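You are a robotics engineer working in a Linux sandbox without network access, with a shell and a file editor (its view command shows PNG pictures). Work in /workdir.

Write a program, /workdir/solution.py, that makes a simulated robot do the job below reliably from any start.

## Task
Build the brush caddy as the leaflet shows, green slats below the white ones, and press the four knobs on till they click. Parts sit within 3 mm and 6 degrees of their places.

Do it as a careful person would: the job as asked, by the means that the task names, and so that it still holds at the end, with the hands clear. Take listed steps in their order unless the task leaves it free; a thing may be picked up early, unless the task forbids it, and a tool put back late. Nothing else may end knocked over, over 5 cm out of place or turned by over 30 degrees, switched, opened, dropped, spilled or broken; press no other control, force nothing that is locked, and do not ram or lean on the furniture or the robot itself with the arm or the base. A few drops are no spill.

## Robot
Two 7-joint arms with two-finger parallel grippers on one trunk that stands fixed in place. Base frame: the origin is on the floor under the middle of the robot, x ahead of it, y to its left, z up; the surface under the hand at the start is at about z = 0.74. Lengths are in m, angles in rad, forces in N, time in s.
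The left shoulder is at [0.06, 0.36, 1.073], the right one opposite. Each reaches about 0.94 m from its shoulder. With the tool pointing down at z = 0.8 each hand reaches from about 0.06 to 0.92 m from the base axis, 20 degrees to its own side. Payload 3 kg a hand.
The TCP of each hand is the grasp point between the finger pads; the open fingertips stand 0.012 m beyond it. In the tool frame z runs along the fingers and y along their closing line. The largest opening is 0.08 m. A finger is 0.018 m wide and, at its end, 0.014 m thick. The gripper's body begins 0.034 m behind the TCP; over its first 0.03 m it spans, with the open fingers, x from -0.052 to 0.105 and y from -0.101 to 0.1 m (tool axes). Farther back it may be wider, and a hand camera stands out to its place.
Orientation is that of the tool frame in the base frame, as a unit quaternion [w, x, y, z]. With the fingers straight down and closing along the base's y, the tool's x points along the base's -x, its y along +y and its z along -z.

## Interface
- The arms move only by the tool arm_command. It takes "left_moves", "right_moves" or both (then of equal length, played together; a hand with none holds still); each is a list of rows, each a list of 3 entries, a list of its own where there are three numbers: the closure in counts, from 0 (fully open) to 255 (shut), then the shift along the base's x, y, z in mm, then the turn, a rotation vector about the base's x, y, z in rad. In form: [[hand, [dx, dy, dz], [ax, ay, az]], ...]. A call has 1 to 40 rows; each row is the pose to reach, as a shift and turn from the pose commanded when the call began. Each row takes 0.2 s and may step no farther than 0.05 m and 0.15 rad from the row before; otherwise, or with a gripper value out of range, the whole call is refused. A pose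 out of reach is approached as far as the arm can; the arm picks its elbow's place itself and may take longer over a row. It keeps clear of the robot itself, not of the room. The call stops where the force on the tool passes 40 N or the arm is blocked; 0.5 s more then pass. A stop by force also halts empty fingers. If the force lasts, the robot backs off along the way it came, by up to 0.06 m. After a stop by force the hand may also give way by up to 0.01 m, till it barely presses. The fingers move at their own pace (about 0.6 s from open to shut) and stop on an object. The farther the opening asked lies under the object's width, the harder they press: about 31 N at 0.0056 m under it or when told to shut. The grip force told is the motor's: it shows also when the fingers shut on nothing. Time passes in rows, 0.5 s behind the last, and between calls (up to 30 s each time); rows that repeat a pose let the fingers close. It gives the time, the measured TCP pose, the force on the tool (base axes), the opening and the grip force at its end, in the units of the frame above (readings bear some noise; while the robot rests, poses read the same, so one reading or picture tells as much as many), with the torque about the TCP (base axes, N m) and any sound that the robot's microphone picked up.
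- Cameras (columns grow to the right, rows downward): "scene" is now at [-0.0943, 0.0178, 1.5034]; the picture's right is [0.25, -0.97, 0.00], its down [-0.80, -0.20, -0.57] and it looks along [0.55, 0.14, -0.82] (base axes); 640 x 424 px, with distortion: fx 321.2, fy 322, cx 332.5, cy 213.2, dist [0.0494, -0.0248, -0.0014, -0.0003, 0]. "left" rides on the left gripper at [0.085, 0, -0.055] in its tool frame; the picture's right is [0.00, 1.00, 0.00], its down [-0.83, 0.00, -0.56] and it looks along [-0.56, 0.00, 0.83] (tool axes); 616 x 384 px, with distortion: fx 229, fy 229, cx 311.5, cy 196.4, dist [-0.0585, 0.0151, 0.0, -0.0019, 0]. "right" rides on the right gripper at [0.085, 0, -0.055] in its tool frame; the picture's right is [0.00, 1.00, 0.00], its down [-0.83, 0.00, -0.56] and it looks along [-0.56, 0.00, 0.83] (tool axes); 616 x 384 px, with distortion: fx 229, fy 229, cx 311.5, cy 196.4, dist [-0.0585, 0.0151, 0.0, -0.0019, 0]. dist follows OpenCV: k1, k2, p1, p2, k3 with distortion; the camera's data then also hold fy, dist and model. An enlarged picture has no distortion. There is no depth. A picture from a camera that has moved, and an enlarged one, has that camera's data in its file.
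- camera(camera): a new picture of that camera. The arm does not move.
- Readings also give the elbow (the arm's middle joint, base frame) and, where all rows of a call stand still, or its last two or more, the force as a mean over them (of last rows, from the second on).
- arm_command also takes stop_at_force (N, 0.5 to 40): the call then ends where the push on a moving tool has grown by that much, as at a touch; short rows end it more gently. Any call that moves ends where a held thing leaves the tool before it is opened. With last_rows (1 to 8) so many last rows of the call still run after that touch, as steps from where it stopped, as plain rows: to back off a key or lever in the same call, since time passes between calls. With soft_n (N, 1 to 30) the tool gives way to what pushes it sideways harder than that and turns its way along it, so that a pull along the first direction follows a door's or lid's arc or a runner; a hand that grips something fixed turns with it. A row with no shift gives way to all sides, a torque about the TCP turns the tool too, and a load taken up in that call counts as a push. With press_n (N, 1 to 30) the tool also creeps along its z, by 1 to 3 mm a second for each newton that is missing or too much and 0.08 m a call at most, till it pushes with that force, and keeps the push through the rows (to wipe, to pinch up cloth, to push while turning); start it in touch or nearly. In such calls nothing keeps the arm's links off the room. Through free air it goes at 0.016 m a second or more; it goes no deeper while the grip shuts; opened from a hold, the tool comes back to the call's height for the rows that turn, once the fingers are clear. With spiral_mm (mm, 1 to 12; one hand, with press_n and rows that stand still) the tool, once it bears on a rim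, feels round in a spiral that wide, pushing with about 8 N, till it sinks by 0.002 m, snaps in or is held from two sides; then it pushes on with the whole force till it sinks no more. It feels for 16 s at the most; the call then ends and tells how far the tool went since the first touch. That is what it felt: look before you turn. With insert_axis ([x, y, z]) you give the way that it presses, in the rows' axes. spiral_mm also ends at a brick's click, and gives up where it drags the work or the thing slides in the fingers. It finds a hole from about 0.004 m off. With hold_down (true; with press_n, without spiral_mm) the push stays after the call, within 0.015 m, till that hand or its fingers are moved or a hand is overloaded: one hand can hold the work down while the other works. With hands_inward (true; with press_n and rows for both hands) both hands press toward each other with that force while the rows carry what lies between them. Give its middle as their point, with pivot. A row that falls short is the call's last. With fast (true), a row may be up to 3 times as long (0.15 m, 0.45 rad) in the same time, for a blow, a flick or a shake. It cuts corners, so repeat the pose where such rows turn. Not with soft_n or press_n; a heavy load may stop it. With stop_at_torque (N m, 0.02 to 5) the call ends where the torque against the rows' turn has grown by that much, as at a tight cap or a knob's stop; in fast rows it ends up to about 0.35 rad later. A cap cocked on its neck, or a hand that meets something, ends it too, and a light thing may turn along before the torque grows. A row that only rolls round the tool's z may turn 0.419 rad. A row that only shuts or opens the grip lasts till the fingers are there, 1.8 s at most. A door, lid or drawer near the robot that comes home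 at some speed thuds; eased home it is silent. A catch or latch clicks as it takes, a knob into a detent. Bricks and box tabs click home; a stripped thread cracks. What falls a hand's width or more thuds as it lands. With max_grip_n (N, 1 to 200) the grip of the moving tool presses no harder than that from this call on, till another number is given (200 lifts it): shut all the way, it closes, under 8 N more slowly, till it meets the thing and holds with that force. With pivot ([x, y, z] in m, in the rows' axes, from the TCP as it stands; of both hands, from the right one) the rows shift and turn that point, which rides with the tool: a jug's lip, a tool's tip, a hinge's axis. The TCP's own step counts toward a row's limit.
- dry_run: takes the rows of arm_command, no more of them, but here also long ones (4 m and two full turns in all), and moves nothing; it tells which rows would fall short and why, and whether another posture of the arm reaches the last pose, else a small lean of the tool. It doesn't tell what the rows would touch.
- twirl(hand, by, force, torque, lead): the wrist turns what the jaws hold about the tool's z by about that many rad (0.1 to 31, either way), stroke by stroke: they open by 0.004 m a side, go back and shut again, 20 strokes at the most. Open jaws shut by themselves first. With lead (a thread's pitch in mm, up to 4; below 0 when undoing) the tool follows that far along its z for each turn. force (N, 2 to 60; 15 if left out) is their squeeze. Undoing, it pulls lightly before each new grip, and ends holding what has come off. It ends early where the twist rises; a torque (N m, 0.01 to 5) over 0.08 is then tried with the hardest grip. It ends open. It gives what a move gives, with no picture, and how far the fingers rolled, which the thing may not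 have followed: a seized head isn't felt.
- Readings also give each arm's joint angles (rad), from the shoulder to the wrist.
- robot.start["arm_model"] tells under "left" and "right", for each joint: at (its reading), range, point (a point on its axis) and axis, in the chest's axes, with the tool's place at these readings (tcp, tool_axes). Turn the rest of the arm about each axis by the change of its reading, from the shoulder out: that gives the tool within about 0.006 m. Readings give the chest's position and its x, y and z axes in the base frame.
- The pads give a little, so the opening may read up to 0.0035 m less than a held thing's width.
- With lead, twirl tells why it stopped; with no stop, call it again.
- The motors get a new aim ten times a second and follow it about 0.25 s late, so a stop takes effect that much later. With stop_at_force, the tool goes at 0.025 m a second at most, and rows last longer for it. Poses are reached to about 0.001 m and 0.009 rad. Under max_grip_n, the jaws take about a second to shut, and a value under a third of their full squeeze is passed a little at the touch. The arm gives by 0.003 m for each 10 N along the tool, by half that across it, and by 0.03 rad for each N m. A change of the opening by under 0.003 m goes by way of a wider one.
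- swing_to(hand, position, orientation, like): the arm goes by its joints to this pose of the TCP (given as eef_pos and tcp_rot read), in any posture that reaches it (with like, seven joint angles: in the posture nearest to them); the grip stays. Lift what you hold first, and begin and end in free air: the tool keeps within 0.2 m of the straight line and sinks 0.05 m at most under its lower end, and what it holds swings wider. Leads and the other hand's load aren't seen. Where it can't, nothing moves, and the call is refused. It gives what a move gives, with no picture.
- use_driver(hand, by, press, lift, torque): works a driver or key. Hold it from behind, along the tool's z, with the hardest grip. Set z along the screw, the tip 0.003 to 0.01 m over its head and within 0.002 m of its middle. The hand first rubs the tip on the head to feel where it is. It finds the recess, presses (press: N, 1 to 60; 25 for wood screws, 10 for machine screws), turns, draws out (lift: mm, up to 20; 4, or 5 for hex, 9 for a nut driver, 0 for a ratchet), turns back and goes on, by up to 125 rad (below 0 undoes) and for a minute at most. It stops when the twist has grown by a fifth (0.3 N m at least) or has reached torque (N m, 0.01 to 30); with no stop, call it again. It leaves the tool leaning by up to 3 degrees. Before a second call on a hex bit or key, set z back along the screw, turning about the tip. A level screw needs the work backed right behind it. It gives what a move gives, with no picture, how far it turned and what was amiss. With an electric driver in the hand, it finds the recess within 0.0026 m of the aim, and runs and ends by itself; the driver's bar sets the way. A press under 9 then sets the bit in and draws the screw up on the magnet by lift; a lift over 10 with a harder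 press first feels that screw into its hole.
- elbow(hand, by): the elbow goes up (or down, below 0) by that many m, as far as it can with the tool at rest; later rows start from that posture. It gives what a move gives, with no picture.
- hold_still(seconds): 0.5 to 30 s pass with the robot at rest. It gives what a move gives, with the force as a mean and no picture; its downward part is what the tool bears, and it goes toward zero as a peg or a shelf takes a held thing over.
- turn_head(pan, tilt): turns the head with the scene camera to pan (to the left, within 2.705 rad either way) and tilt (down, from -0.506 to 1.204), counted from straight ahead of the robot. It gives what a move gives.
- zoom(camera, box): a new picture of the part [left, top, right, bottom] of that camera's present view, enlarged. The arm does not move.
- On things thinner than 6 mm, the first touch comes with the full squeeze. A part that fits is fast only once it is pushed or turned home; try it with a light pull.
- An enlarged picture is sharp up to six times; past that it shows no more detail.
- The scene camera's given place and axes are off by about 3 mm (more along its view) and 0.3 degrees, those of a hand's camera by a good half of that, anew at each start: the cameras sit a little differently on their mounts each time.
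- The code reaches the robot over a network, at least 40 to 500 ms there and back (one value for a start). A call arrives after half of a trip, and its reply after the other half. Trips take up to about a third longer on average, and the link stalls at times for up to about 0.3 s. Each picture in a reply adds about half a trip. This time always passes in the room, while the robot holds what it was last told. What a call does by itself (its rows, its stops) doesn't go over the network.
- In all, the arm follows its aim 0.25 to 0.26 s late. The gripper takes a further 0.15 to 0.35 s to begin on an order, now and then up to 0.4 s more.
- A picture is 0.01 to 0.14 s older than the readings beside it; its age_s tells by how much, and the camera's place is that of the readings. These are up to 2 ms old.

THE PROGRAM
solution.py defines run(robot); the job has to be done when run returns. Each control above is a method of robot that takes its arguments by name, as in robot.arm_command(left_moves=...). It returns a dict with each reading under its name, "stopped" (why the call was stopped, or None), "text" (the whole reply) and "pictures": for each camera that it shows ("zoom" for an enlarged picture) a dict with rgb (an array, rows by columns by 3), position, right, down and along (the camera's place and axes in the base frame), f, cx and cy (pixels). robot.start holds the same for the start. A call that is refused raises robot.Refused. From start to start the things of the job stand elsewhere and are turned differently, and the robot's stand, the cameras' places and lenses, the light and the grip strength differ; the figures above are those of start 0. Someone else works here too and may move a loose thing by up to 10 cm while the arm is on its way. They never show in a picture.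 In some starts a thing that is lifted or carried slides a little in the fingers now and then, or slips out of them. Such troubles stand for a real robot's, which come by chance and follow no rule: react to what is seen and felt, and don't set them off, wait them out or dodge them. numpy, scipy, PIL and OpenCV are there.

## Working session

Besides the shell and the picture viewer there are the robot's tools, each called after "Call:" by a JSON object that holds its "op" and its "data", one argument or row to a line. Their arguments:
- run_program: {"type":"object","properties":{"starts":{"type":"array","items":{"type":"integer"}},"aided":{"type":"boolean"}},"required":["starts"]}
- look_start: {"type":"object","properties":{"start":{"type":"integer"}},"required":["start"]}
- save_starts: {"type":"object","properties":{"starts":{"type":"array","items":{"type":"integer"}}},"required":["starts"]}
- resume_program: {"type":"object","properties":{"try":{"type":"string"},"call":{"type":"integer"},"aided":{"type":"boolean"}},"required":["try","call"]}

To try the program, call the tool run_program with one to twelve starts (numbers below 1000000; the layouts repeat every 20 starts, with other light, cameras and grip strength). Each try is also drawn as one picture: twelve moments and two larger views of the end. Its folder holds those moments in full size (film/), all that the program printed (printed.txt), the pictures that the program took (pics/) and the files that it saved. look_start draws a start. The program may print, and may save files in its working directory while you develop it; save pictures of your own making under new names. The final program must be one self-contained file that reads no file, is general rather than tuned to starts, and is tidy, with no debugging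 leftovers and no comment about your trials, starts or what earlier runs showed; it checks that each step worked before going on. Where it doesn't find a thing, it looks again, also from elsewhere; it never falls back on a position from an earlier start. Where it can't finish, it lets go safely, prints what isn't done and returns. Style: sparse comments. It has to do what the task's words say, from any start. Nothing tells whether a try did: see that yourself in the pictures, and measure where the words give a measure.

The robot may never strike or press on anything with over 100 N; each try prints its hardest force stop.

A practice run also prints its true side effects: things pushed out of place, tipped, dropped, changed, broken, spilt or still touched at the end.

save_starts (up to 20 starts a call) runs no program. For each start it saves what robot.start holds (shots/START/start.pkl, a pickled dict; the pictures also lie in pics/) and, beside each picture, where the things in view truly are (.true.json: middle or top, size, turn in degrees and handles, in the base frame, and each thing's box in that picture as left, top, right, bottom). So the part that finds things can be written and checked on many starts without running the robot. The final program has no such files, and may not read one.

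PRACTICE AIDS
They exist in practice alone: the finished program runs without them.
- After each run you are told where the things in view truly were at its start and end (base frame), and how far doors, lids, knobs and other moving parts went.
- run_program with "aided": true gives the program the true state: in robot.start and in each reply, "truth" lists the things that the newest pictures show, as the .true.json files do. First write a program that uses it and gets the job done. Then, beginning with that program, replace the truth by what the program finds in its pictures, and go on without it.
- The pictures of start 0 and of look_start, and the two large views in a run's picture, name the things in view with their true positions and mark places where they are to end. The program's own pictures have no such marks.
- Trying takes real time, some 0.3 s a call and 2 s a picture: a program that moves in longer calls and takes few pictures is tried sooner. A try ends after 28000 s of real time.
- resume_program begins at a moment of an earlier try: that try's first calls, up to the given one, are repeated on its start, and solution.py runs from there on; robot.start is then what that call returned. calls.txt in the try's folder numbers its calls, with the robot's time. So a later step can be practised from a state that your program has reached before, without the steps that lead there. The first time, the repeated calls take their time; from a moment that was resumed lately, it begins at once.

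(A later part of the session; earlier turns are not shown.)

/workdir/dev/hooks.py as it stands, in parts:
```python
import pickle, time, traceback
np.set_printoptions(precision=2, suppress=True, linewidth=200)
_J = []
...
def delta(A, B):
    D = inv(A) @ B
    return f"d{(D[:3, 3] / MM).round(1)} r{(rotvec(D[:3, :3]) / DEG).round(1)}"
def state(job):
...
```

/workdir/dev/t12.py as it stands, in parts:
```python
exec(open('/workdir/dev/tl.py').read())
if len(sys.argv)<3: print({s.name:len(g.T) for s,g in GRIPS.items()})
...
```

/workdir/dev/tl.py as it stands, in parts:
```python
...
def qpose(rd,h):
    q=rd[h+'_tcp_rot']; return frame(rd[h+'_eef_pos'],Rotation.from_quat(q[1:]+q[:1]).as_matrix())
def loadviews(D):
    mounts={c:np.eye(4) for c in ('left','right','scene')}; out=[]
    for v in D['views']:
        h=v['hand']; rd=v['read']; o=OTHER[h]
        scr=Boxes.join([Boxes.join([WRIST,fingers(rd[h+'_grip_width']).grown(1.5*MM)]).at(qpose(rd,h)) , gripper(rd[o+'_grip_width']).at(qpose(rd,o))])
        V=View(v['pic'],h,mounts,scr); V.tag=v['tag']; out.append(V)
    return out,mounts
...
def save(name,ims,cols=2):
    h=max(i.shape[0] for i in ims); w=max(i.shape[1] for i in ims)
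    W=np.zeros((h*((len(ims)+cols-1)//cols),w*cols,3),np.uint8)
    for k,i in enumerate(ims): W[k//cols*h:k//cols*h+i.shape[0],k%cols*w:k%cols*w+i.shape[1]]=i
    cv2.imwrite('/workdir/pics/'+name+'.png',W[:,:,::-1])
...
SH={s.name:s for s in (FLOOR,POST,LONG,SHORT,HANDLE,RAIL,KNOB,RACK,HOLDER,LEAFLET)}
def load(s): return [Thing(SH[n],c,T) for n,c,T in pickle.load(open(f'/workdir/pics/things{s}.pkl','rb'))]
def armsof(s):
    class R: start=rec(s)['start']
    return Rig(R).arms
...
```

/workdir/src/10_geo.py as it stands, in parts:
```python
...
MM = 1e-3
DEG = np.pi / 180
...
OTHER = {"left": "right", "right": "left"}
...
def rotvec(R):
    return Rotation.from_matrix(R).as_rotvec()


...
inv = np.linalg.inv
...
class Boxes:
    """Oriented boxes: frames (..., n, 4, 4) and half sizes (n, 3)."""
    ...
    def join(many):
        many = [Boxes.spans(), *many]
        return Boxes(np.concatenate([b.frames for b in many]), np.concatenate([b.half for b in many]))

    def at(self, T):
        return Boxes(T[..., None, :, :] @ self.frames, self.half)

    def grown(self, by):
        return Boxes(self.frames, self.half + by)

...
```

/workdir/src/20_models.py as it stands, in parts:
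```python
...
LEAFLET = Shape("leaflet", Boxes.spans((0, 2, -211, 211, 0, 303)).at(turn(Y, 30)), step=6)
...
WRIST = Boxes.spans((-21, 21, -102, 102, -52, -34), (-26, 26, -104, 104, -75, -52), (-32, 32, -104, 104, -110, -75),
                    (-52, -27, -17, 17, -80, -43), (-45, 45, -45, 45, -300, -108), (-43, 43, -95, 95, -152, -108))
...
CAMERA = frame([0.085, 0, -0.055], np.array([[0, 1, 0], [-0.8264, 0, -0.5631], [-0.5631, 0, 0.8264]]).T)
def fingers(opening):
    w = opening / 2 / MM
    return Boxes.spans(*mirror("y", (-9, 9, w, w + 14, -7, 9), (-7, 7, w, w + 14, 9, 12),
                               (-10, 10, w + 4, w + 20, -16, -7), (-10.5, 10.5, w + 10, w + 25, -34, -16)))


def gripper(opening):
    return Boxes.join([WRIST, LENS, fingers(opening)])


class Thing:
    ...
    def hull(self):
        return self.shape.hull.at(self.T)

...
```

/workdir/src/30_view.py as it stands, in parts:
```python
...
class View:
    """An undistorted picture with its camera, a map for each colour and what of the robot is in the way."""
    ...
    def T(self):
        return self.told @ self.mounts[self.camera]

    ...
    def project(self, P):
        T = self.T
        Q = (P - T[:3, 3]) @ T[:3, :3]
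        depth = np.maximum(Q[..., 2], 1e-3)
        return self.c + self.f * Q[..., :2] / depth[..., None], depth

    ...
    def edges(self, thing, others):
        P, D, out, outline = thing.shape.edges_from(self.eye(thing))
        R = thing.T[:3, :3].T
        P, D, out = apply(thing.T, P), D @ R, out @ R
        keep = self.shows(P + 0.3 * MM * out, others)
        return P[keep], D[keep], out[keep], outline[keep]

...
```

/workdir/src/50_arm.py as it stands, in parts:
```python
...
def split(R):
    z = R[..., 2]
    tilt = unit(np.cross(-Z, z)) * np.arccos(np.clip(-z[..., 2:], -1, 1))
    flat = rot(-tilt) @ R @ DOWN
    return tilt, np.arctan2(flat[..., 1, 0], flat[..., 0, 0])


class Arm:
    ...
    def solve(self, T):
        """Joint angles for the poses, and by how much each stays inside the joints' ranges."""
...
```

```bash
cd /workdir; cut -c1-220 runs/014_start74/log.txt | head -130
```

```text
   18.4 c18 p8 found 24 0.62
   41.4 c20 p8   travel left 15 [0.59 0.07 1.06] off 1.77 0.17 dq 0.10
   45.8 c23 p9   travel left 13 [0.5  0.11 1.04] off 1.95 0.14 dq 0.03
   50.2 c26 p10   travel left 13 [0.58 0.09 1.06] off 0.54 0.21 dq 0.09
   54.5 c29 p11   travel left 12 [0.56 0.06 1.06] off 0.81 0.30 dq 0.11
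   62.0 c33 p12   travel left 26 [0.28 0.56 1.12] off 0.99 0.45 dq 0.32
   67.3 c35 p12   travel right 17 [0.59 0.05 1.06] off 1.26 0.17 dq 0.39
   71.7 c38 p13   travel right 13 [0.5  0.01 1.04] off 1.94 0.19 dq 0.54
   76.2 c41 p14   travel right 13 [0.58 0.03 1.06] off 2.04 0.44 dq 0.64
   80.4 c44 p15   travel right 12 [0.56 0.06 1.06] off 1.83 0.50 dq 0.77
   88.0 c48 p16   travel right 26 [ 0.28 -0.56  1.12] off 1.26 0.45 dq 0.06
   88.0 c48 p16 calibrated [True, True, True, True, True, True, True, True] d[-1.   0.9 -3.6] r[ 0.1  0.1 -0. ] d[0.5 1.4 1. ] r[ 0.1  0.  -0. ]
   88.0 c48 p16 PLAN post [ 0.73 -0.41  0.78] 0.44 [('right', np.int64(2))]
   95.3 c50 p16   travel right 18 [ 0.73 -0.41  0.86] off 0.81 0.28 dq 0.31
   95.3 c51 p17   spot post [(np.float64(0.77), np.float64(0.83)), (np.float64(0.9), np.float64(0.92)), (np.float64(0.99), np.float64(0.96)), (np.float64(0.87), np.float64(0.88))] d[ 1.1 -0.  -0. ] r[   0.     0.  -179.1
   95.3 c51 p17 PLAN post [ 0.73 -0.41  0.78] 0.44 [('right', np.int64(7))]
  100.5 c53 p17   travel right 14 [ 0.73 -0.41  0.86] off 1.46 0.44 dq 0.03
  100.5 c54 p18   spot post [(np.float64(0.95), np.float64(0.93)), (np.float64(0.83), np.float64(0.9)), (np.float64(0.62), np.float64(0.8)), (np.float64(0.71), np.float64(0.83))] d[0.3 0.5 0. ] r[ 0.  -0.   0.2]
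  105.5 c58 p19   spot post [(np.float64(0.89), np.float64(0.93)), (np.float64(0.8), np.float64(0.9)), (np.float64(0.59), np.float64(0.83)), (np.float64(0.66), np.float64(0.83))] d[0.3 0.4 0. ] r[-0.  -0.  -0.2]
  106.9 c59 p19   closed 29.40 [ 0.1  0.2 -0.5] d[ 0.1 -0.1 -0.5] r[-0.   0.5 -0.6]
  117.3 c63 p19   travel right 30 [ 0.58 -0.05  0.96] off 1.84 0.45 dq 0.60
  117.3 c64 p20   held d[-0.1 -0.7  0.4] r[-0.4  0.2 -0. ] [0.87 0.98]
  117.3 c64 p20   caddy d[0.3 0.2 0. ] r[-0. -0. -0.] [0.67 0.99]
  120.7 c68 p21   held d[-0.   0.1 -0. ] r[ 0.   0.1 -0. ] [0.87 0.97]
  120.7 c68 p21   caddy d[0.3 0.4 0. ] r[-0.  -0.  -0.1] [0.52 0.99]
  122.4 c70 p21   aimed d[ 0.  -0.3 -0.4] r[ 0.3 -0.3  0.2]
  132.2 c72 p21   down 2.20 of 3.00 [-0.1 -0.5 -0.2]
  137.8 c76 p22   caddy d[-0.9 -0.4  0. ] r[ 0.  -0.   0.1] [0.77 1.  ]
  137.8 c76 p22   seated d[-0.1 -0.4  0.1] r[-0.   0.   0.3] [0.85 0.99]
  137.8 c76 p22 PLAN post [ 0.59 -0.31  0.78] 0.72 [('right', np.int64(2))]
  143.5 c78 p22   travel right 18 [ 0.59 -0.31  0.86] off 1.07 0.42 dq 0.19
  143.5 c79 p23   spot post [(np.float64(0.83), np.float64(0.87)), (np.float64(0.62), np.float64(0.82)), (np.float64(0.71), np.float64(0.84)), (np.float64(0.92), np.float64(0.92))] d[0.9 0.4 0. ] r[  0.    0.  -90.5]
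  143.5 c79 p23 PLAN post [ 0.59 -0.31  0.78] 0.71 [('right', np.int64(2))]
  148.6 c81 p23   travel right 15 [ 0.59 -0.31  0.86] off 1.01 0.37 dq 0.06
  148.6 c82 p24   spot post [(np.float64(0.94), np.float64(0.93)), (np.float64(0.69), np.float64(0.84)), (np.float64(0.63), np.float64(0.82)), (np.float64(0.85), np.float64(0.9))] d[ 0.7 -0.1  0. ] r[-0.  -0.   0.2]
  153.7 c86 p25   spot post [(np.float64(0.92), np.float64(0.92)), (np.float64(0.68), np.float64(0.83)), (np.float64(0.59), np.float64(0.83)), (np.float64(0.84), np.float64(0.87))] d[0.  0.1 0. ] r[-0.  -0.   0.1]
  155.0 c87 p25   closed 29.90 [-0.5  1.   0.2] d[ 0.3  0.2 -0.4] r[-0.1 -0.1  0.1]
  166.1 c91 p25   travel right 34 [0.67 0.11 0.96] off 1.88 0.33 dq 0.47
  166.1 c92 p26   held d[-0.3 -0.  -0.2] r[-0.1  0.   0. ] [0.63 0.98]
  166.1 c92 p26   caddy d[-0.3 -0.2  0. ] r[-0.   0.  -0.1] [0.6  0.99]
  169.5 c96 p27   held d[-0.1 -0.   0.1] r[-0.  -0.3  0. ] [0.68 0.98]
  169.5 c96 p27   caddy d[0.2 0.1 0. ] r[0. 0. 0.] [0.55 0.99]
  171.2 c98 p27   aimed d[-0.5 -0.6  0. ] r[0.2 0.1 0. ]
  181.0 c100 p27   down 2.18 of 3.00 [ 1.6 -0.2 -0.1]
  186.4 c104 p28   caddy d[-0.2  0.1  0. ] r[-0.   0.  -0.3] [0.82 0.99]
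  186.4 c104 p28   seated d[-0.3 -0.   0.5] r[-0.1  0.1  0.1] [0.82 0.99]
  186.4 c104 p28 PLAN post [0.42 0.01 0.78] 1.38 [('right', np.int64(17))]
  190.3 c106 p28   travel right 9 [0.42 0.01 0.86] off 1.55 0.23 dq 0.73
  190.3 c107 p29   spot post [(np.float64(0.67), np.float64(0.82)), (np.float64(0.6), np.float64(0.81)), (np.float64(0.82), np.float64(0.88)), (np.float64(0.92), np.float64(0.91))] d[-1.3 -0.4  0. ] r[  0.   -0.  -90.3]
  190.3 c107 p29 PLAN post [0.42 0.01 0.78] 1.23 [('left', np.int64(1))]
  199.6 c110 p29   travel right 32 [ 0.28 -0.56  1.12] off 1.94 0.47 dq 0.33
  208.2 c113 p29   travel left 32 [0.42 0.01 0.86] off 0.60 0.39 dq 0.03
  208.2 c114 p30   spot post [(np.float64(0.9), np.float64(0.85)), (np.float64(0.69), np.float64(0.78)), (np.float64(0.65), np.float64(0.77)), (np.float64(0.82), np.float64(0.84))] d[-2.8 -0.  -0. ] r[ 0.  -0.   0.5]
  213.3 c118 p31   spot post [(np.float64(0.82), np.float64(0.76)), (np.float64(0.49), np.float64(0.65)), (np.float64(0.47), np.float64(0.68)), (np.float64(0.73), np.float64(0.78))] d[ 0.6 -0.  -0. ] r[ 0.  -0.   0.5]
  214.7 c119 p31   closed 29.80 [ 0.8  0.5 -0.1] d[ 0.5 -0.  -0. ] r[-0.3  0.1  0.4]
  221.5 c122 p31   travel left 16 [0.56 0.17 0.96] off 0.30 0.27 dq 0.20
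  221.5 c123 p32   held d[ 0.4 -1.  -0.2] r[-0.  -0.5  0.1] [0.77 0.99]
  221.5 c123 p32   caddy d[ 1.3 -1.2  0. ] r[-0.  -0.   0.3] [0.82 0.99]
  225.0 c127 p33   held d[ 0.1 -0.1 -0.2] r[-0.1  0.2  0. ] [0.79 0.99]
  225.0 c127 p33   caddy d[0.2 0.4 0. ] r[-0. -0. -0.] [0.81 0.99]
  226.7 c129 p33   aimed d[ 0.2 -0.1  0.1] r[ 0.2 -0.1 -0.4]
  236.5 c131 p33   down 3.17 of 3.00 [-0.4 -0.1  0.1]
  241.9 c135 p34   caddy d[0.4 0.4 0. ] r[-0.   0.  -0.2] [0.84 1.  ]
  241.9 c135 p34   seated d[-0.3 -0.2 -0.9] r[0.1 0.1 0.3] [0.71 0.99]
  241.9 c135 p34 PLAN post [ 0.35 -0.24  0.78] 1.53 [('left', np.int64(2))]
  246.7 c137 p34   travel left 14 [ 0.35 -0.24  0.86] off 2.36 0.26 dq 0.05
  246.7 c138 p35   spot post [(np.float64(0.86), np.float64(0.9)), (np.float64(0.63), np.float64(0.81)), (np.float64(0.72), np.float64(0.84)), (np.float64(0.95), np.float64(0.93))] d[-0.3  0.5 -0. ] r[  0.    0.  -88.5]
  246.7 c138 p35 PLAN post [ 0.35 -0.24  0.78] 1.53 [('left', np.int64(2))]
  251.7 c140 p35   travel left 15 [ 0.35 -0.24  0.86] off 2.13 0.43 dq 0.21
  251.7 c141 p36   spot post [(np.float64(0.94), np.float64(0.91)), (np.float64(0.69), np.float64(0.83)), (np.float64(0.63), np.float64(0.82)), (np.float64(0.84), np.float64(0.88))] d[-1.6 -0.5 -0. ] r[ 0.  -0.  -0.2]
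  256.5 c145 p37   spot post [(np.float64(0.87), np.float64(0.84)), (np.float64(0.64), np.float64(0.77)), (np.float64(0.59), np.float64(0.75)), (np.float64(0.81), np.float64(0.83))] d[0.4 0.  0. ] r[ 0.  -0.   0.1]
  257.7 c146 p37   closed 29.80 [ 0.4 -0.3  1.1] d[ 0.4 -0.8 -0.2] r[-0.  -0.   0.1]
  266.9 c149 p37   travel left 28 [0.48 0.01 0.96] off 1.57 0.31 dq 0.11
  266.9 c150 p38   held d[ 0.3 -1.1 -0.2] r[0.1 0.1 0.1] [0.88 0.99]
  266.9 c150 p38   caddy d[-1.8  0.4  0. ] r[-0. -0. -0.] [0.79 1.  ]
  270.4 c154 p39   held d[ 0.1 -0.1 -0.1] r[-0.  -0.1 -0. ] [0.86 0.99]
  270.4 c154 p39   caddy d[0.1 0.2 0. ] r[-0.  -0.  -0.1] [0.81 1.  ]
  272.1 c156 p39   aimed d[0.7 0.2 0.3] r[ 0.1 -0.3 -0.2]
  281.9 c158 p39   down 3.13 of 3.00 [ 0.8  0.1 -0.7]
  287.1 c162 p40   caddy d[-0.   0.2  0. ] r[-0.  -0.  -0.2] [0.86 1.  ]
  287.1 c162 p40   seated d[ 0.1 -0.   0.1] r[ 0.  -0.1 -0.5] [0.83 0.99]
  287.1 c162 p40 PLAN green long slat [0.5  0.29 0.77] 2.31 [('left', np.int64(40))]
  292.6 c164 p40   travel left 15 [0.5  0.3  0.82] off 0.81 0.58 dq 0.23
  292.6 c165 p41   spot green long slat [(np.float64(0.94), np.float64(0.89))] d[-1.2  0.1  0. ] r[ 0.  -0.  -0.1]
  297.5 c169 p42   spot green long slat [(np.float64(0.99), np.float64(0.96))] d[-0.4  0.  -0. ] r[ 0. -0. -0.]
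  298.8 c170 p42   closed 11.40 [ 0.3 -0.4  0.9] d[-0.6 -0.1 -0.2] r[-0.1 -0.1  0.1]
  308.1 c173 p42   travel left 28 [0.62 0.02 0.91] off 1.41 0.30 dq 0.23
  308.1 c174 p43   held d[-0.7 -0.8  1. ] r[ 0.1 -0.6  0.1] [0.07 0.98]
  308.1 c174 p43   caddy d[ 0.5 -1.8 -0. ] r[0. 0. 0.] [0.86 1.  ]
  312.6 c178 p44   held d[-0.1 -0.2 -0.5] r[ 0.   0.1 -0.1] [0.06 0.98]
  312.6 c178 p44   caddy d[ 0.1 -0.2 -0. ] r[ 0.  0. -0.] [0.91 1.  ]
  314.3 c180 p44   aimed d[ 0.2 -0.8  0.3] r[-0.2 -0.2 -0.1]
  321.7 c181 p44   down 3.70 of 3.00 [-0.3 -0.8 -0.3]
  326.1 c185 p45   caddy d[0.4 0.  0. ] r[0.  0.  0.1] [0.94 0.99]
  326.1 c185 p45   seated d[0.1 0.  0.5] r[-0.   0.  -0.1] [0.32 0.99]
  326.1 c185 p45 PLAN green long slat [0.41 0.29 0.77] 2.96 [('left', np.int64(40))]
  335.1 c187 p45   travel left 33 [0.41 0.3  0.82] off 2.46 0.22 dq 0.20
  335.1 c188 p46   spot green long slat [(np.float64(0.95), np.float64(0.88))] d[-1.5  0.1  0. ] r[-0. -0.  0.]
  340.1 c192 p47   spot green long slat [(np.float64(0.98), np.float64(0.96))] d[-0.1  0.4  0. ] r[-0.   0.   0.1]
  341.4 c193 p47   closed 11.50 [0.2 0.6 0.2] d[ 0.3  0.2 -0.5] r[-0.1  0.   0.3]
  347.6 c196 p47   travel left 13 [0.53 0.1  0.91] off 2.08 0.42 dq 0.03
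  347.6 c197 p48   held d[-0.4  1.  -0.4] r[-0.1  0.6  0.2] [0.06 0.98]
  347.6 c197 p48   caddy d[-0.3  1.5 -0. ] r[-0.  -0.  -0.1] [0.87 0.98]
  352.1 c201 p49   held d[ 0.1  0.1 -0.8] r[-0.  -0.1 -0. ] [0.07 0.98]
  352.1 c201 p49   caddy d[ 0.1 -0.1  0. ] r[-0. -0. -0.] [0.86 0.99]
  353.9 c203 p49   aimed d[-0.   0.9 -0.3] r[ 0.4  0.  -0.2]
  361.5 c204 p49   down 3.00 of 3.00 [0.7 0.6 0.2]
  365.9 c208 p50   caddy d[-0.  -0.2  0. ] r[-0.  -0.   0.1] [0.88 0.99]
  365.9 c208 p50   seated d[-0.  -0.  -0.9] r[ 0.   0.  -0.2] [0.32 0.99]
  365.9 c208 p50 PLAN green short slat [ 0.4  -0.14  0.77] 2.65 [('left', np.int64(353))]
  372.3 c210 p50   travel left 18 [ 0.4  -0.13  0.82] off 1.57 0.28 dq 0.17
  372.3 c211 p51   spot green short slat [(np.float64(0.88), np.float64(0.92))] d[ 0.4 -0.3  0. ] r[-0.   0.  -0.6]
  377.2 c215 p52   spot green short slat [(np.float64(0.91), np.float64(0.9))] d[-0.3 -0.   0. ] r[-0.  -0.   0.2]
  378.6 c216 p52   closed 11.10 [-1.3  0.   0.3] d[-0.   0.4  0.1] r[-0.4 -0.1  0.1]
  387.0 c219 p52   travel left 23 [ 0.54 -0.03  0.91] off 1.73 0.77 dq 0.45
  387.0 c220 p53   held d[-0.3 -0.8  1.2] r[ 0.  -0.   0.1] [0.8  0.97]
  387.0 c220 p53   caddy d[ 0.5 -1.3 -0. ] r[-0.  0. -0.] [0.77 0.99]
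  391.5 c224 p54   held d[ 0.  -0.1  0.1] r[ 0.  -0.1 -0. ] [0.73 0.97]
  391.5 c224 p54   caddy d[ 0.1  0.2 -0. ] r[-0.   0.  -0.1] [0.79 0.93]
  393.3 c226 p54   aimed d[-0.4 -0.1  0.7] r[-0.1  0.4 -0.2]
  399.5 c227 p54   down 19.66 of 19.00 [ 0.3  0.1 -0.4]
  403.9 c231 p55   caddy d[ 0.2  0.1 -0. ] r[0.  0.  0.1] [0.8  0.99]
  403.9 c231 p55   seated d[-0.  -0.  -0.2] r[-0.   0.  -0.2] [0.03 0.81]
  403.9 c231 p55 PLAN green short slat [ 0.45 -0.25  0.75] 12.57 [('right', np.int64(222)), ('left', np.int64(129))]
  414.3 c234 p55   travel left 36 [0.28 0.56 1.12] off 2.22 0.23 dq 0.10
  419.7 c236 p55   travel right 18 [ 0.48 -0.26  0.8 ] off 0.84 0.38 dq 0.89
  419.7 c237 p56   spot green short slat [(np.float64(0.77), np.float64(0.84))] d[ 0.7  0.  -1.2] r[0.  0.1 0. ]
  424.7 c241 p57   spot green short slat [(np.float64(0.71), np.float64(0.79))] d[-0.8  0.  -0.2] r[-0.  0.  0.]
  426.5 c242 p57   closed 34.40 [ 0.4 -0.7 -0.5] d[-1.1 -0.2 -0.1] r[0.1 0.1 0.1]
  428.4 c243 p57   meeting [0.39] [0.33 0.   0.89]
```

```bash
cd /workdir; for s in 68 64 78; do echo == $s; grep -v travel runs/014_start$s/log.txt | cut -c1-230 | tail -16; done
```

```text
== 68
   99.3 c51 p17   spot post [(np.float64(0.85), np.float64(0.89)), (np.float64(0.95), np.float64(0.93)), (np.float64(0.69), np.float64(0.84)), (np.float64(0.62), np.float64(0.83))] d[ 0.4 -0.4 -0. ] r[ 0.  -0.  90.8]
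   99.3 c51 p17 PLAN post [ 0.57 -0.3   0.78] 1.38 [('right', np.int64(12))]
  104.4 c54 p18   spot post [(np.float64(0.92), np.float64(0.93)), (np.float64(0.79), np.float64(0.84)), (np.float64(0.89), np.float64(0.87)), (np.float64(0.98), np.float64(0.96))] d[-1.1 -0.5  0. ] r[ -0.   0. -91.]
  104.4 c54 p18 PLAN post [ 0.56 -0.3   0.78] 1.40 [('right', np.int64(12))]
  110.3 c57 p19   spot post [(np.float64(0.98), np.float64(0.96)), (np.float64(0.88), np.float64(0.88)), (np.float64(0.79), np.float64(0.85)), (np.float64(0.91), np.float64(0.93))] d[-0.5  0.8  0. ] r[-0. -0. -0.]
  115.3 c61 p20   spot post [(np.float64(0.97), np.float64(0.95)), (np.float64(0.89), np.float64(0.87)), (np.float64(0.81), np.float64(0.85)), (np.float64(0.92), np.float64(0.93))] d[-0.  -0.3 -0. ] r[-0.  0. -0.]
  115.3 c62 p20    > arm_command {} stopped in row 1 (right hand): the force on the tool passed its limit at 40 N (the readings are from after the stop); the commanded pose is now the measured one | None [[0.7, 0.5, 0.5]]
  116.7 c62 p20   closed 30.00 [0.7 0.5 0.5] d[-0.2 -0.5  0.2] r[-0.   0.1  0. ]
  124.3 c66 p21   held d[-1.1  0.3 -0.4] r[ 0.1 -0.4  0. ] [0.88 0.99]
  124.3 c66 p21   caddy d[0.1 0.8 0. ] r[ 0.  -0.   0.1] [0.82 1.  ]
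  128.0 c70 p22   held d[-0.  0. -0.] r[ 0.1 -0.1  0. ] [0.88 0.99]
  128.0 c70 p22   caddy d[-0.   0.2  0. ] r[ 0.  0. -0.] [0.88 1.  ]
  129.8 c72 p22   aimed d[-0.4 -0.7 -0.6] r[ 0.2 -0.2 -0.1]
  129.8 c73 p22    > arm_command {'soft_n': 30, 'stop_at_force': 4} stopped in row 8 (right hand): the force on the tool changed by as much as was asked; the commanded pose now lies on the row's line, as far along as the tool got 
  132.1 c73 p22   down 93.48 of 3.00 [ 0.3 -0.1 -1. ]
  132.1 c73 p22 TROUBLE the post does not go in
== 64
  144.7 c77 p22   caddy d[-0.3  0.3  0. ] r[-0.  -0.   0.1] [0.73 1.  ]
  144.7 c77 p22   seated d[-0.2  0.6  1. ] r[-0.2  0.1 -0.2] [0.7  0.99]
  144.7 c77 p22 PLAN post [ 0.53 -0.23  0.78] 1.23 [('right', np.int64(18))]
  148.1 c80 p23   spot post [(np.float64(0.66), np.float64(0.78)), (np.float64(0.59), np.float64(0.75)), (np.float64(0.81), np.float64(0.8)), (np.float64(0.93), np.float64(0.9))] d[ 0.7 -1.9  0. ] r[  0.    0.  -90.7]
  148.1 c80 p23 PLAN post [ 0.53 -0.23  0.78] 1.23 [('right', np.int64(3))]
  148.1 c81 p24   spot post [(np.float64(0.94), np.float64(0.91)), (np.float64(0.68), np.float64(0.79)), (np.float64(0.6), np.float64(0.75)), (np.float64(0.83), np.float64(0.85))] d[ 0. -0.  0.] r[ 0.  0. -0.]
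  154.2 c85 p25   spot post [(np.float64(0.92), np.float64(0.92)), (np.float64(0.69), np.float64(0.81)), (np.float64(0.62), np.float64(0.8)), (np.float64(0.84), np.float64(0.89))] d[ 0.3 -0.3  0. ] r[-0.   0.  -0.5]
  155.8 c86 p25   closed 29.80 [0.1 0.5 1.1] d[-0.2 -0.   0.8] r[-0.1 -0.2 -0.6]
  166.6 c91 p26   held d[-0.5 -0.4  0.9] r[ 0.   0.4 -0. ] [0.85 0.98]
  166.6 c91 p26   caddy d[0.1 0.4 0. ] r[-0.  0.  0.] [0.74 1.  ]
  170.3 c95 p27   held d[-0.  -0.1  0. ] r[ 0. -0. -0.] [0.86 0.98]
  170.3 c95 p27   caddy d[-0.3  0.3  0. ] r[-0.   0.  -0.1] [0.75 1.  ]
  172.2 c97 p27   aimed d[-0.3  0.2  0.5] r[-0.1  0.1 -0.1]
  172.2 c98 p27    > arm_command {'soft_n': 30, 'stop_at_force': 4} stopped in row 8 (right hand): the force on the tool changed by as much as was asked; the commanded pose now lies on the row's line, as far along as the tool got 
  174.4 c98 p27   down 94.71 of 3.00 [ 0.5 -0.4 -0.7]
  174.4 c98 p27 TROUBLE the post does not go in
== 78
  118.4 c64 p20   held d[-0.1  0.1  0.7] r[-0.  0.  0.] [0.88 0.94]
  118.4 c64 p20   caddy d[-0.1 -0.2  0. ] r[ 0.  -0.  -0.1] [0.57 0.99]
  121.8 c68 p21   held d[-0. -0.  0.] r[ 0.  0. -0.] [0.89 0.95]
  121.8 c68 p21   caddy d[-0.2  0.2  0. ] r[ 0. -0. -0.] [0.65 0.99]
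  123.4 c70 p21   aimed d[-0.3  0.  -0. ] r[ 0.   0.1 -0.1]
  133.2 c72 p21   down 3.10 of 3.00 [-1.6 -0.3 -0.2]
  138.6 c76 p22   caddy d[0.3 0.  0. ] r[ 0. -0.  0.] [0.85 0.99]
  138.6 c76 p22   seated d[-0.1 -0.5  0.1] r[-0.3 -0.   0. ] [0.82 0.99]
  138.6 c76 p22 PLAN post [ 0.52 -0.07  0.78] 0.46 [('left', np.int64(17))]
  154.0 c81 p23   spot post [(np.float64(0.85), np.float64(0.89)), (np.float64(0.93), np.float64(0.93)), (np.float64(0.8), np.float64(0.86)), (np.float64(0.73), np.float64(0.84))] d[ 0.7  1.8 -0. ] r[ 0.   0.  90.5]
  154.0 c81 p23 PLAN post [ 0.52 -0.07  0.78] 0.46 [('left', np.int64(12))]
  154.0 c82 p24   spot post [(np.float64(0.91), np.float64(0.94)), (np.float64(0.77), np.float64(0.86)), (np.float64(0.68), np.float64(0.83)), (np.float64(0.84), np.float64(0.91))] d[ 0.  0. -0.] r[0.  0.  0.2]
  160.9 c86 p25   spot post [(np.float64(0.91), np.float64(0.79)), (np.float64(0.81), np.float64(0.69)), (np.float64(0.77), np.float64(0.84)), (np.float64(0.87), np.float64(0.8))] d[ 0.   0.1 -0. ] r[ 0.   0.  -0.4]
  162.3 c87 p25   closed 30.00 [-1.4 -0.3  1.6] d[-0.5  0.3 -0.2] r[ 0.   0.2 -0.4]
  164.2 c89 p25    > arm_command {} stopped in row 17 (left hand): the held thing left the tool; the commanded pose is now the measured one | None [[-0.4, -1.0, 0.8]]
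  169.4 c90 p25 TROUBLE the left hand did not get through (stopped in row 17 (left hand): the held thing left the tool; the commanded pose is now the measured one)
```

```bash
cd /workdir; sed -i 's/np.set_printoptions(precision=2, suppress=True, linewidth=200)/np.set_printoptions(precision=2, suppress=True, linewidth=200, legacy="1.25")/' dev/hooks.py; cut -c1-200 runs/014_start74/log.txt | tail -n +131; grep -A6 '^#62 ' runs/014_start68/replies.txt | cut -c1-900; ls runs/014_start74 runs/014_start74/film; sed -n 60,64p runs/014_start68/calls.txt | cut -c1-200
```

```text
  433.0 c245 p57   travel right 13 [ 0.35 -0.02  0.9 ] off 1.06 0.33 dq 1.58
  438.3 c247 p57   travel left 18 [0.35 0.06 0.94] off 2.74 0.42 dq 0.78
  438.3 c248 p58   held d[-0.  -0.1  0.1] r[-0.   0.   0.3] [0.87 0.97]
  442.4 c252 p59   held d[-0.1  0.3 -0. ] r[-0.  0.  0.] [0.89 0.97]
  445.9 c254 p59   closed 11.30 [-0.2  0.4  0.1] d[-0.   0.4 -0.2] r[ 0.1 -0.3  0.1]
  454.6 c258 p59   travel right 18 [ 0.28 -0.56  1.12] off 0.93 0.37 dq 2.35
  458.2 c260 p59   travel left 10 [0.61 0.15 0.91] off 3.18 0.27 dq 0.39
  458.2 c261 p60   held d[-0.4  1.   0.4] r[-0.  -0.1  0.2] [0.81 0.97]
  458.2 c261 p60   caddy d[-1.8  1.  -0. ] r[ 0.  -0.  -0.1] [0.76 0.98]
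  462.7 c265 p61   held d[-2.6  0.1 -1.4] r[-0.   0.8  0. ] [0.25 0.97]
  462.7 c265 p61   caddy d[-0.3 -0.5 -0. ] r[ 0. -0.  0.] [0.7  0.96]
  464.5 c267 p61   aimed d[-0.4 -0.2  0.6] r[ 0.1  0.2 -0.2]
  464.5 c268 p61    > arm_command {'soft_n': 30, 'stop_at_force': 4} stopped in row 4 (left hand): the force on the tool changed by as much as was asked; the commanded pose now lies on the row's line,
  465.9 c268 p61   down 82.07 of 19.00 [-0.1 -0.2  1.4]
  465.9 c268 p61 TROUBLE the green short slat does not go in
#62 arm_command {'right_moves': 1}
clock: 116.7
left_eef_pos: [0.2794, 0.559, 1.1204]
left_tcp_rot: [-0.003, 0.003, 1.0, -0.001]
left_wrist_force: [-1.2, 0.1, 0.0]
left_mean force: [-0.14, 0.23, -0.04]
left_torque: [-0.02, 0.0, 0.0]
runs/014_start74:
calls.txt
film
film.png
log.txt
pics
printed.txt
replies.txt
shots.pkl
solution.py

runs/014_start74/film:
00_0s.png
01_18s.png
02_60s.png
03_79s.png
04_106s.png
05_131s.png
06_180s.png
07_217s.png
08_281s.png
09_334s.png
10_413s.png
11_466s.png
60 115.3 s hold_still
61 115.5 s zoom
62 116.7 s arm_command
63 118.7 s arm_command
64 123.2 s arm_command
```

View /workdir/runs/014_start74/film.png

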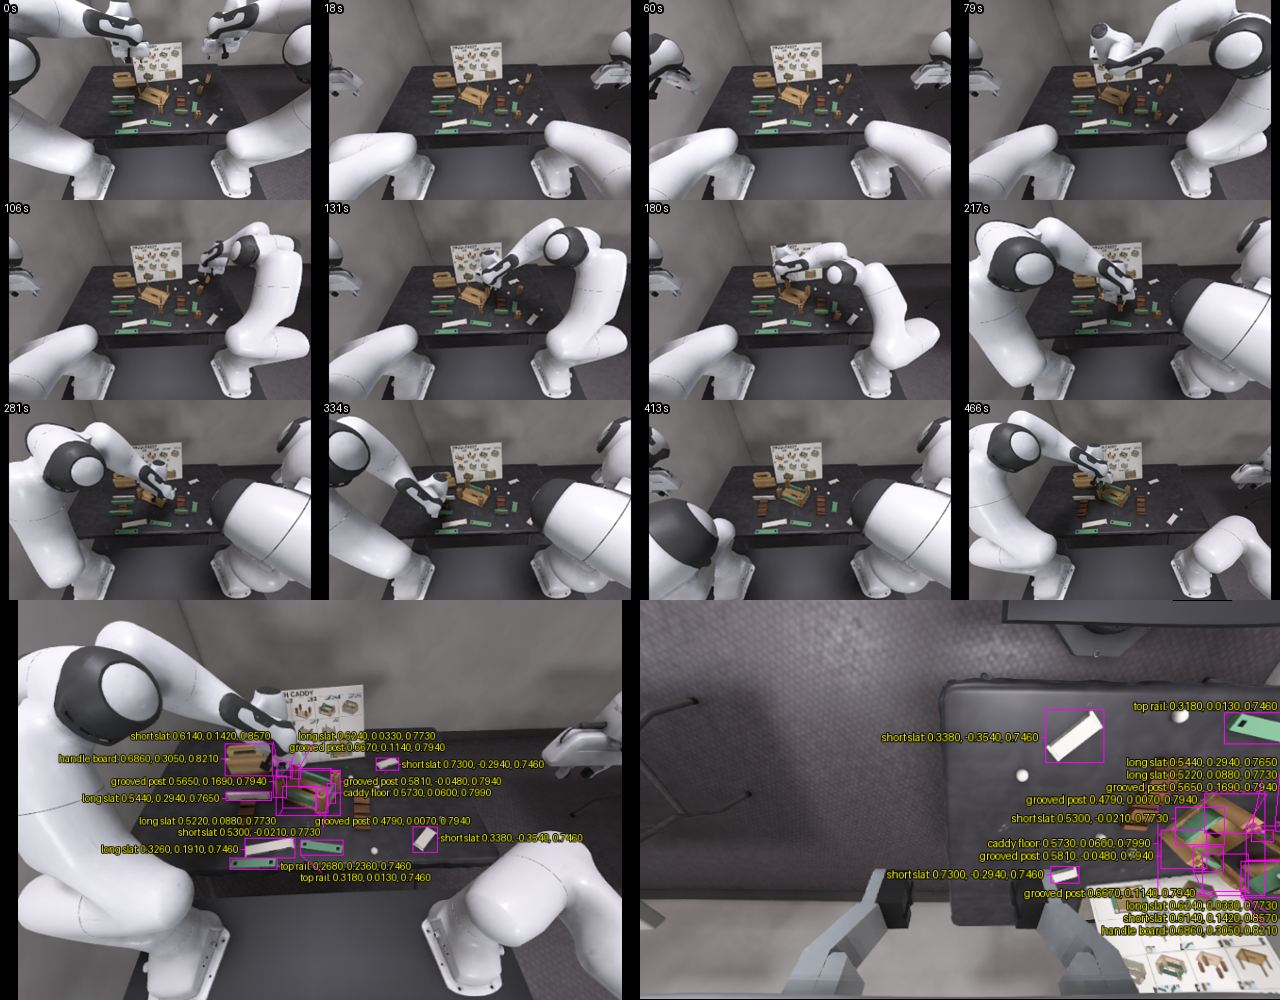

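```bash
cd /workdir; cat >> dev/tl.py <<'E'
def shots(run):
    out={}
    with open(glob.glob(f'/workdir/runs/{run}*/shots.pkl')[0],'rb') as f:
        while 1:
            try: d=pickle.load(f); out[d['n']]=d
            except EOFError: return out
def restore(d):
    h=d['hand']; o=OTHER[h]; rd=d['read']; p=dict(d['pic']); p['rgb']=cv2.imdecode(p['rgb'],1)
    v=View(p,h,d['mounts'],None); tool=v.told@inv(CAMERA)
    v.screen=Boxes.join([Boxes.join([WRIST,fingers(rd[h+'_grip_width']).grown(1.5*MM)]).at(tool),gripper(rd[o+'_grip_width']).at(qpose(rd,o)@d['bias'][o])])
    things=[Thing(SH[n],c,T) for n,c,T in d['things']]; v.tool=tool
    for hh,(i,G) in d['held'].items(): things[i].T=(tool if hh==h else qpose(rd,hh)@d['bias'][hh])@G
    return v,things
def delta(A, B):
    D = inv(A) @ B
    return f"d{(D[:3, 3] / MM).round(1)} r{(rotvec(D[:3, :3]) / DEG).round(1)}"
def draw(view,things,which=None,scale=1):
    im=cv2.resize(np.clip(view.image,0,255).astype(np.uint8),None,fx=scale,fy=scale,interpolation=cv2.INTER_CUBIC)
    for t in (things if which is None else which):
        P,D,out,ol=view.edges(t,Boxes.join([x.shape.body.at(x.T) if x.shape is not LEAFLET else x.hull() for x in things if x is not t]))
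        for (u,v),o in zip(view.project(P)[0],ol):
            cv2.circle(im,(int(((u+.5)*scale-.5)*16),int(((v+.5)*scale-.5)*16)),14,(255,0,0) if o else (0,200,255),-1,cv2.LINE_AA,4)
    return im
E
cat > dev/show.py <<'E'
# python3 dev/show.py RUN scale cols n1 n2 ...   (n with suffix r = raw)
exec(open('/workdir/dev/tl.py').read())
S=shots(sys.argv[1]); ims=[]
for a in sys.argv[4:]:
    v,things=restore(S[int(a.rstrip('r'))]); im=draw(v,things,[] if a[-1]=='r' else None); k=float(sys.argv[2])*616/im.shape[1]
    im=draw(v,things,[] if a[-1]=='r' else None,k); cv2.putText(im,a,(4,16),0,.55,(255,255,0),1); ims.append(im)
save('show',ims,int(sys.argv[3])); print(v.size,v.f)
E
python3 dev/show.py 014_start74 1.3 2 60 61 61r 44
```

```text
[616 385] 216.1
```

View /workdir/pics/show.png

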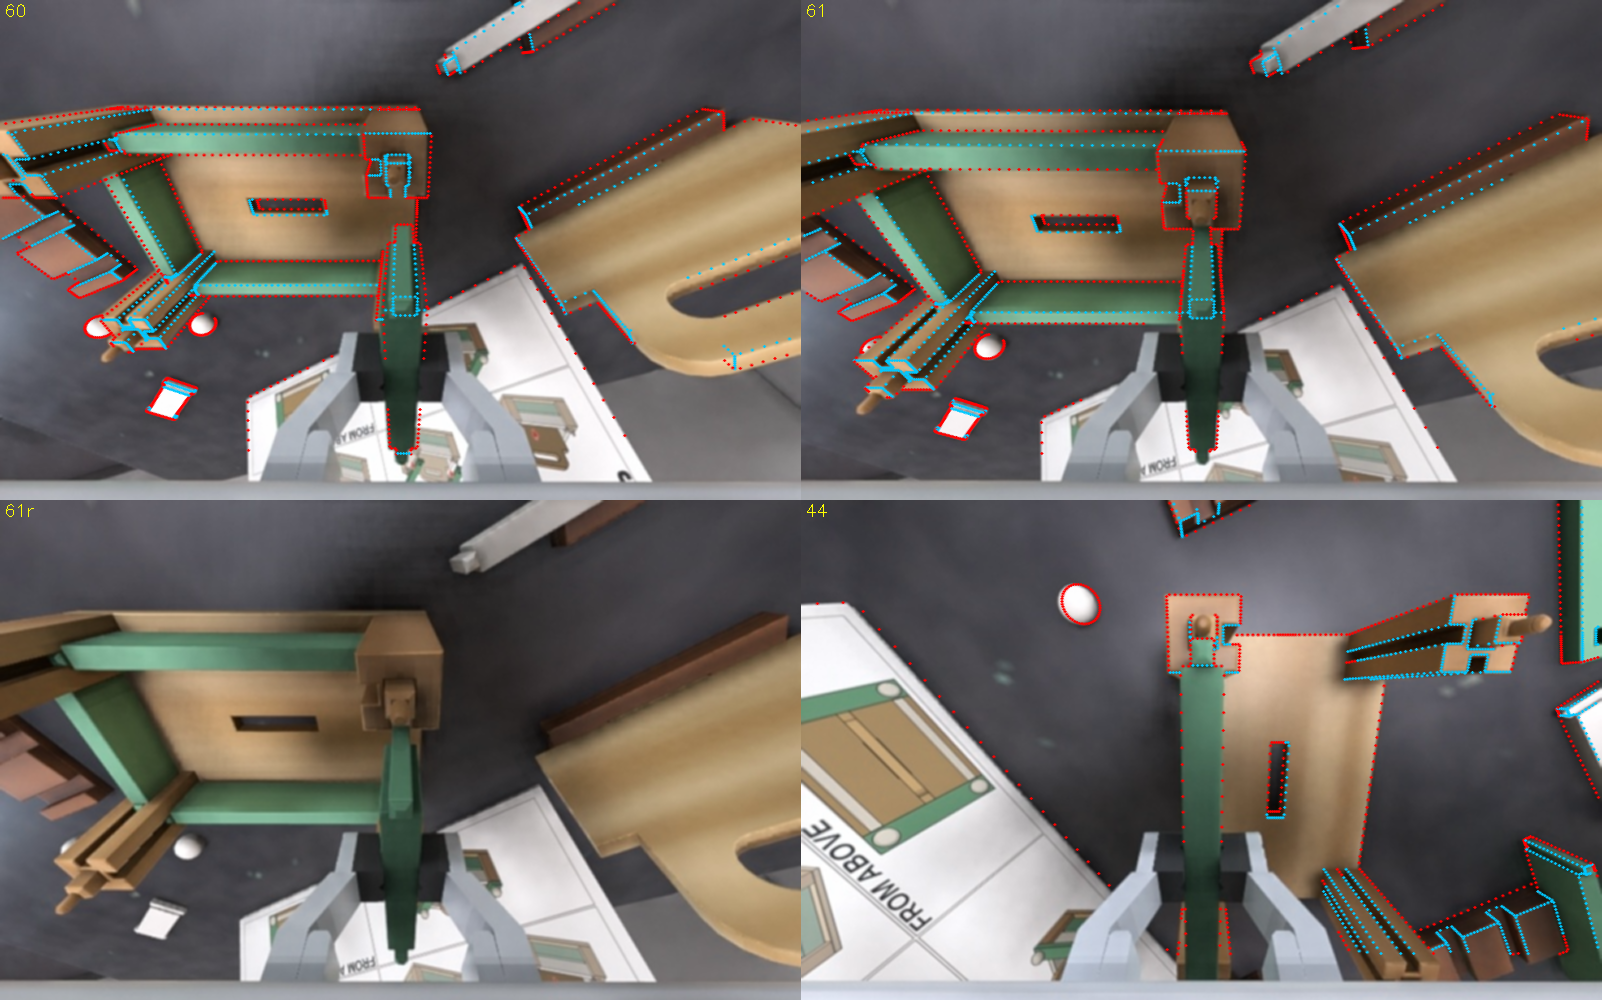

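```bash
cd /workdir; cat >> dev/tl.py <<'E'
def replies(run):
    out=[]
    for blk in open(glob.glob(f'/workdir/runs/{run}*/replies.txt')[0]).read().split('\n#'):
        L=blk.split('\n'); d={'head':L[0]}
        for l in L[1:]:
            if ': ' in l:
                k,v=l.split(': ',1)
                try: d[k]=eval(v)
                except Exception: d[k]=v
        out.append(d)
    return out
E
python3 - <<'E'
exec(open('/workdir/dev/tl.py').read())
R=replies('014_start74'); arms=armsof(54)
for n in (35,38,41,44,48,50,63,91,106,110,236,245,258):
    r=R[n-1]; T=qpose(r,'right'); print(n,np.array(r['right_joint angles']),arms['right'].solve(T[None])[0][0],T[:3,3],np.array(r['right_elbow']))
R=replies('014_start68')
print({k:v for k,v in R[61].items() if not k.startswith(('left','chest','head p'))})
print({k:v for k,v in R[59].items() if k.startswith(('right'))})
E
```

```text
35 [0.2  0.51 0.43 1.46 0.29 1.37 1.21] [0.5  0.48 0.04 1.45 0.47 1.42 1.11] [0.58 0.05 1.06] [ 0.27 -0.28  1.31]
38 [ 0.18  0.15  0.54  1.97 -0.07  1.11  0.14] [0.69 0.13 0.   1.97 0.01 1.12 0.08] [0.5  0.01 1.04] [ 0.17 -0.3   1.38]
41 [ 0.24  0.48  0.62  1.53 -0.57  1.41 -0.94] [ 0.75  0.4  -0.02  1.55 -0.31  1.32 -1.09] [0.58 0.03 1.06] [ 0.25 -0.26  1.32]
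44 [ 0.08  0.26  0.74  1.94 -0.8   0.83 -1.77] [ 0.79  0.19 -0.03  1.96 -0.59  0.73 -1.89] [0.56 0.06 1.06] [ 0.19 -0.29  1.37]
48 [-0.8  -0.85  0.05  2.68  0.04  1.32 -0.77] [-0.74 -0.85  0.    2.68 -0.    1.32 -0.73] [ 0.28 -0.56  1.12] [-0.07 -0.23  1.34]
50 [-0.36  0.65  0.31  1.73 -0.27  0.81 -1.24] [-0.08  0.62 -0.    1.73 -0.    0.79 -1.39] [ 0.73 -0.41  0.86] [ 0.31 -0.42  1.28]
63 [-0.02  0.37  0.6   1.96 -0.27  0.89 -1.94] [ 0.54  0.31 -0.    1.96 -0.    0.87 -2.12] [ 0.58 -0.05  0.96] [ 0.24 -0.32  1.34]
91 [ 0.39  0.9   0.47  1.07 -0.39  1.25 -1.84] [ 0.67  0.85 -0.    1.08 -0.    1.21 -1.99] [0.67 0.11 0.96] [ 0.32 -0.21  1.21]
106 [ 0.07  0.34  0.7   2.34 -0.39  0.57 -2.1 ] [ 0.8   0.25  0.    2.36  0.01  0.53 -2.38] [0.42 0.01 0.86] [ 0.22 -0.3   1.35]
110 [-1.07 -0.87  0.26  2.67  0.21  1.34 -0.95] [-0.74 -0.84 -0.    2.67  0.    1.32 -0.74] [ 0.28 -0.56  1.12] [-0.01 -0.18  1.34]
236 [-0.75  0.65  0.88  2.26 -0.34  0.98  0.69] [0.15 0.41 0.02 2.26 0.25 0.96 0.26] [ 0.48 -0.26  0.8 ] [ 0.27 -0.47  1.29]
245 [-0.88  0.81  1.47  2.76  0.35  0.04  0.34] [ 0.7   0.03  0.    2.62  1.56  0.72 -0.41] [ 0.36 -0.02  0.9 ] [ 0.27 -0.49  1.29]
258 [-2.6   1.42  2.35  2.58 -0.8   1.81  0.15] [-0.74 -0.85 -0.    2.67  0.    1.32 -0.73] [ 0.28 -0.56  1.12] [-0.17 -0.57  1.18]
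{'head': "62 arm_command {'right_moves': 1}", 'clock': 116.7, 'right_eef_pos': [0.5654, -0.2996, 0.8177], 'right_tcp_rot': [0.0, -0.459, 0.889, -0.001], 'right_wrist_force': [0.7, 0.5, 0.5], 'right_mean force': [-0.25, 0.21, 0.81], 'right_torque': [0.05, 0.02, 0.0], 'right_grip_width': 0.03, 'right_gripper_force': 20.0, 'right_joint angles': [-0.422, 0.412, 0.494, 2.342, -0.44, 0.469, -0.52], 'right_elbow': [0.2498, -0.4012, 1.3306], "right joints allow a turn about the tool's z of": [3.665, -3.491], 'stops so far': '1, the hardest at 40 N', 'stopped in row 1 (right hand)': 'the force on the tool passed its limit at 40 N (the readings are from after the stop); the commanded pose is now the measured one'}
{'right_eef_pos': [0.5654, -0.2996, 0.8176], 'right_tcp_rot': [0.0, -0.459, 0.889, -0.002], 'right_wrist_force': [0.4, 0.1, 0.7], 'right_mean force': [0.16, 0.17, -0.02], 'right_torque': [0.01, 0.0, -0.01], 'right_grip_width': 0.0372, 'right_gripper_force': 0.1, 'right_joint angles': [-0.422, 0.412, 0.492, 2.342, -0.442, 0.469, -0.518], 'right_elbow': [0.2504, -0.4041, 1.3323]}
```

```bash
cd /workdir; python3 - <<'E'
exec(open('/workdir/dev/tl.py').read())
for run,h,ns in (('014_start64','right',(89,90,92,93,94,96,97,98)),('014_start68','right',(65,67,68,69,71,72,73)),('014_start74','left',(176,177,179,180,181,200,202,203,204))):
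    R=replies(run); print(run)
    for n in ns:
        r=R[n-1]; print(' ',r['head'][:70].ljust(70),r[h+'_eef_pos'],r[h+'_tcp_rot'],r[h+'_wrist_force'],r[h+'_gripper_force'])
E
python3 dev/show.py 014_start64 1.3 2 27 27r
```

```text
014_start64
  89 arm_command {'right_moves': 2}                                      [0.5875, 0.0218, 0.9547] [0.034, 0.957, -0.258, 0.127] [0.5, 0.7, -0.4] 21.6
  90 hold_still {'seconds': 0.5}                                         [0.5875, 0.0217, 0.9546] [0.034, 0.958, -0.254, 0.127] [-0.4, 1.2, -0.1] 21.8
  92 arm_command {'right_moves': 1, 'soft_n': 30, 'stop_at_force': 6}    [0.5858, 0.0206, 0.9545] [0.03, 0.959, -0.255, 0.12] [-0.2, -0.5, 0.5] 22.0
  93 arm_command {'right_moves': 4, 'soft_n': 30, 'stop_at_force': 6}    [0.5866, 0.0225, 0.9412] [0.034, 0.959, -0.254, 0.123] [-0.3, 0.1, -0.6] 21.9
  94 hold_still {'seconds': 0.5}                                         [0.5866, 0.0224, 0.9414] [0.034, 0.959, -0.254, 0.123] [-0.4, 0.0, -0.8] 22.2
  96 arm_command {'right_moves': 1, 'soft_n': 30, 'stop_at_force': 6}    [0.5865, 0.0209, 0.9411] [0.033, 0.959, -0.254, 0.123] [0.4, 0.2, -1.5] 22.0
  97 arm_command {'right_moves': 1, 'soft_n': 30, 'stop_at_force': 6}    [0.5858, 0.0208, 0.9371] [0.034, 0.959, -0.254, 0.123] [-0.4, -0.6, -0.2] 21.9
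  98 arm_command {'right_moves': 40, 'soft_n': 30, 'stop_at_force': 4}   [0.5855, 0.0216, 0.9234] [0.031, 0.959, -0.254, 0.125] [0.5, -0.4, -0.7] 21.9
014_start68
  65 hold_still {'seconds': 0.5}                                         [0.4099, 0.1866, 0.9564] [0.001, 0.743, -0.669, -0.001] [-0.2, 0.3, -0.4] 19.8
  67 arm_command {'right_moves': 1, 'soft_n': 30, 'stop_at_force': 6}    [0.41, 0.1865, 0.9563] [-0.003, 0.74, -0.672, -0.003] [0.1, 0.0, 0.1] 20.2
  68 arm_command {'right_moves': 4, 'soft_n': 30, 'stop_at_force': 6}    [0.4094, 0.1864, 0.9424] [-0.002, 0.743, -0.669, -0.004] [0.8, -0.1, -0.4] 20.2
  69 hold_still {'seconds': 0.5}                                         [0.4094, 0.1864, 0.9426] [-0.002, 0.743, -0.669, -0.004] [0.5, 0.2, -0.1] 19.6
  71 arm_command {'right_moves': 1, 'soft_n': 30, 'stop_at_force': 6}    [0.4094, 0.1864, 0.9424] [-0.002, 0.74, -0.672, -0.004] [0.2, 0.4, -0.4] 20.0
  72 arm_command {'right_moves': 1, 'soft_n': 30, 'stop_at_force': 6}    [0.4105, 0.1868, 0.9399] [-0.005, 0.743, -0.67, -0.005] [0.2, 0.3, -0.2] 19.3
  73 arm_command {'right_moves': 40, 'soft_n': 30, 'stop_at_force': 4}   [0.4104, 0.1865, 0.9238] [-0.004, 0.743, -0.67, -0.006] [0.3, -0.1, -1.0] 20.1
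014_start74
  176 arm_command {'left_moves': 9, 'soft_n': 30, 'stop_at_force': 6}    [0.6197, 0.0241, 0.8776] [-0.155, -0.505, 0.844, -0.093] [0.1, -0.5, -0.4] 26.4
  177 hold_still {'seconds': 0.5}                                        [0.6197, 0.0241, 0.8777] [-0.155, -0.505, 0.844, -0.093] [-0.2, -0.6, -1.1] 26.9
  179 arm_command {'left_moves': 1, 'soft_n': 30, 'stop_at_force': 6}    [0.6192, 0.0252, 0.8774] [-0.155, -0.505, 0.844, -0.093] [-1.0, 0.3, -0.3] 27.0
  180 arm_command {'left_moves': 1, 'soft_n': 30, 'stop_at_force': 6}    [0.6198, 0.024, 0.8753] [-0.152, -0.506, 0.844, -0.089] [0.1, -0.3, -0.2] 26.9
  181 arm_command {'left_moves': 34, 'soft_n': 30, 'stop_at_force': 4}   [0.6195, 0.0248, 0.7911] [-0.148, -0.505, 0.845, -0.092] [-0.3, -0.8, -0.3] 27.4
  200 hold_still {'seconds': 0.5}                                        [0.5265, 0.0972, 0.8791] [-0.092, 0.845, 0.503, 0.154] [0.2, 0.1, -1.8] 27.2
  202 arm_command {'left_moves': 1, 'soft_n': 30, 'stop_at_force': 6}    [0.5266, 0.0972, 0.879] [-0.094, 0.846, 0.502, 0.151] [0.1, -0.6, -0.3] 27.1
  203 arm_command {'left_moves': 1, 'soft_n': 30, 'stop_at_force': 6}    [0.5277, 0.0962, 0.8769] [-0.095, 0.844, 0.506, 0.15] [-0.3, 0.4, -0.6] 27.4
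  204 arm_command {'left_moves': 35, 'soft_n': 30, 'stop_at_force': 4}   [0.527, 0.0971, 0.7917] [-0.092, 0.846, 0.503, 0.153] [0.7, 0.6, 0.2] 27.3
[616 385] 216.1
```

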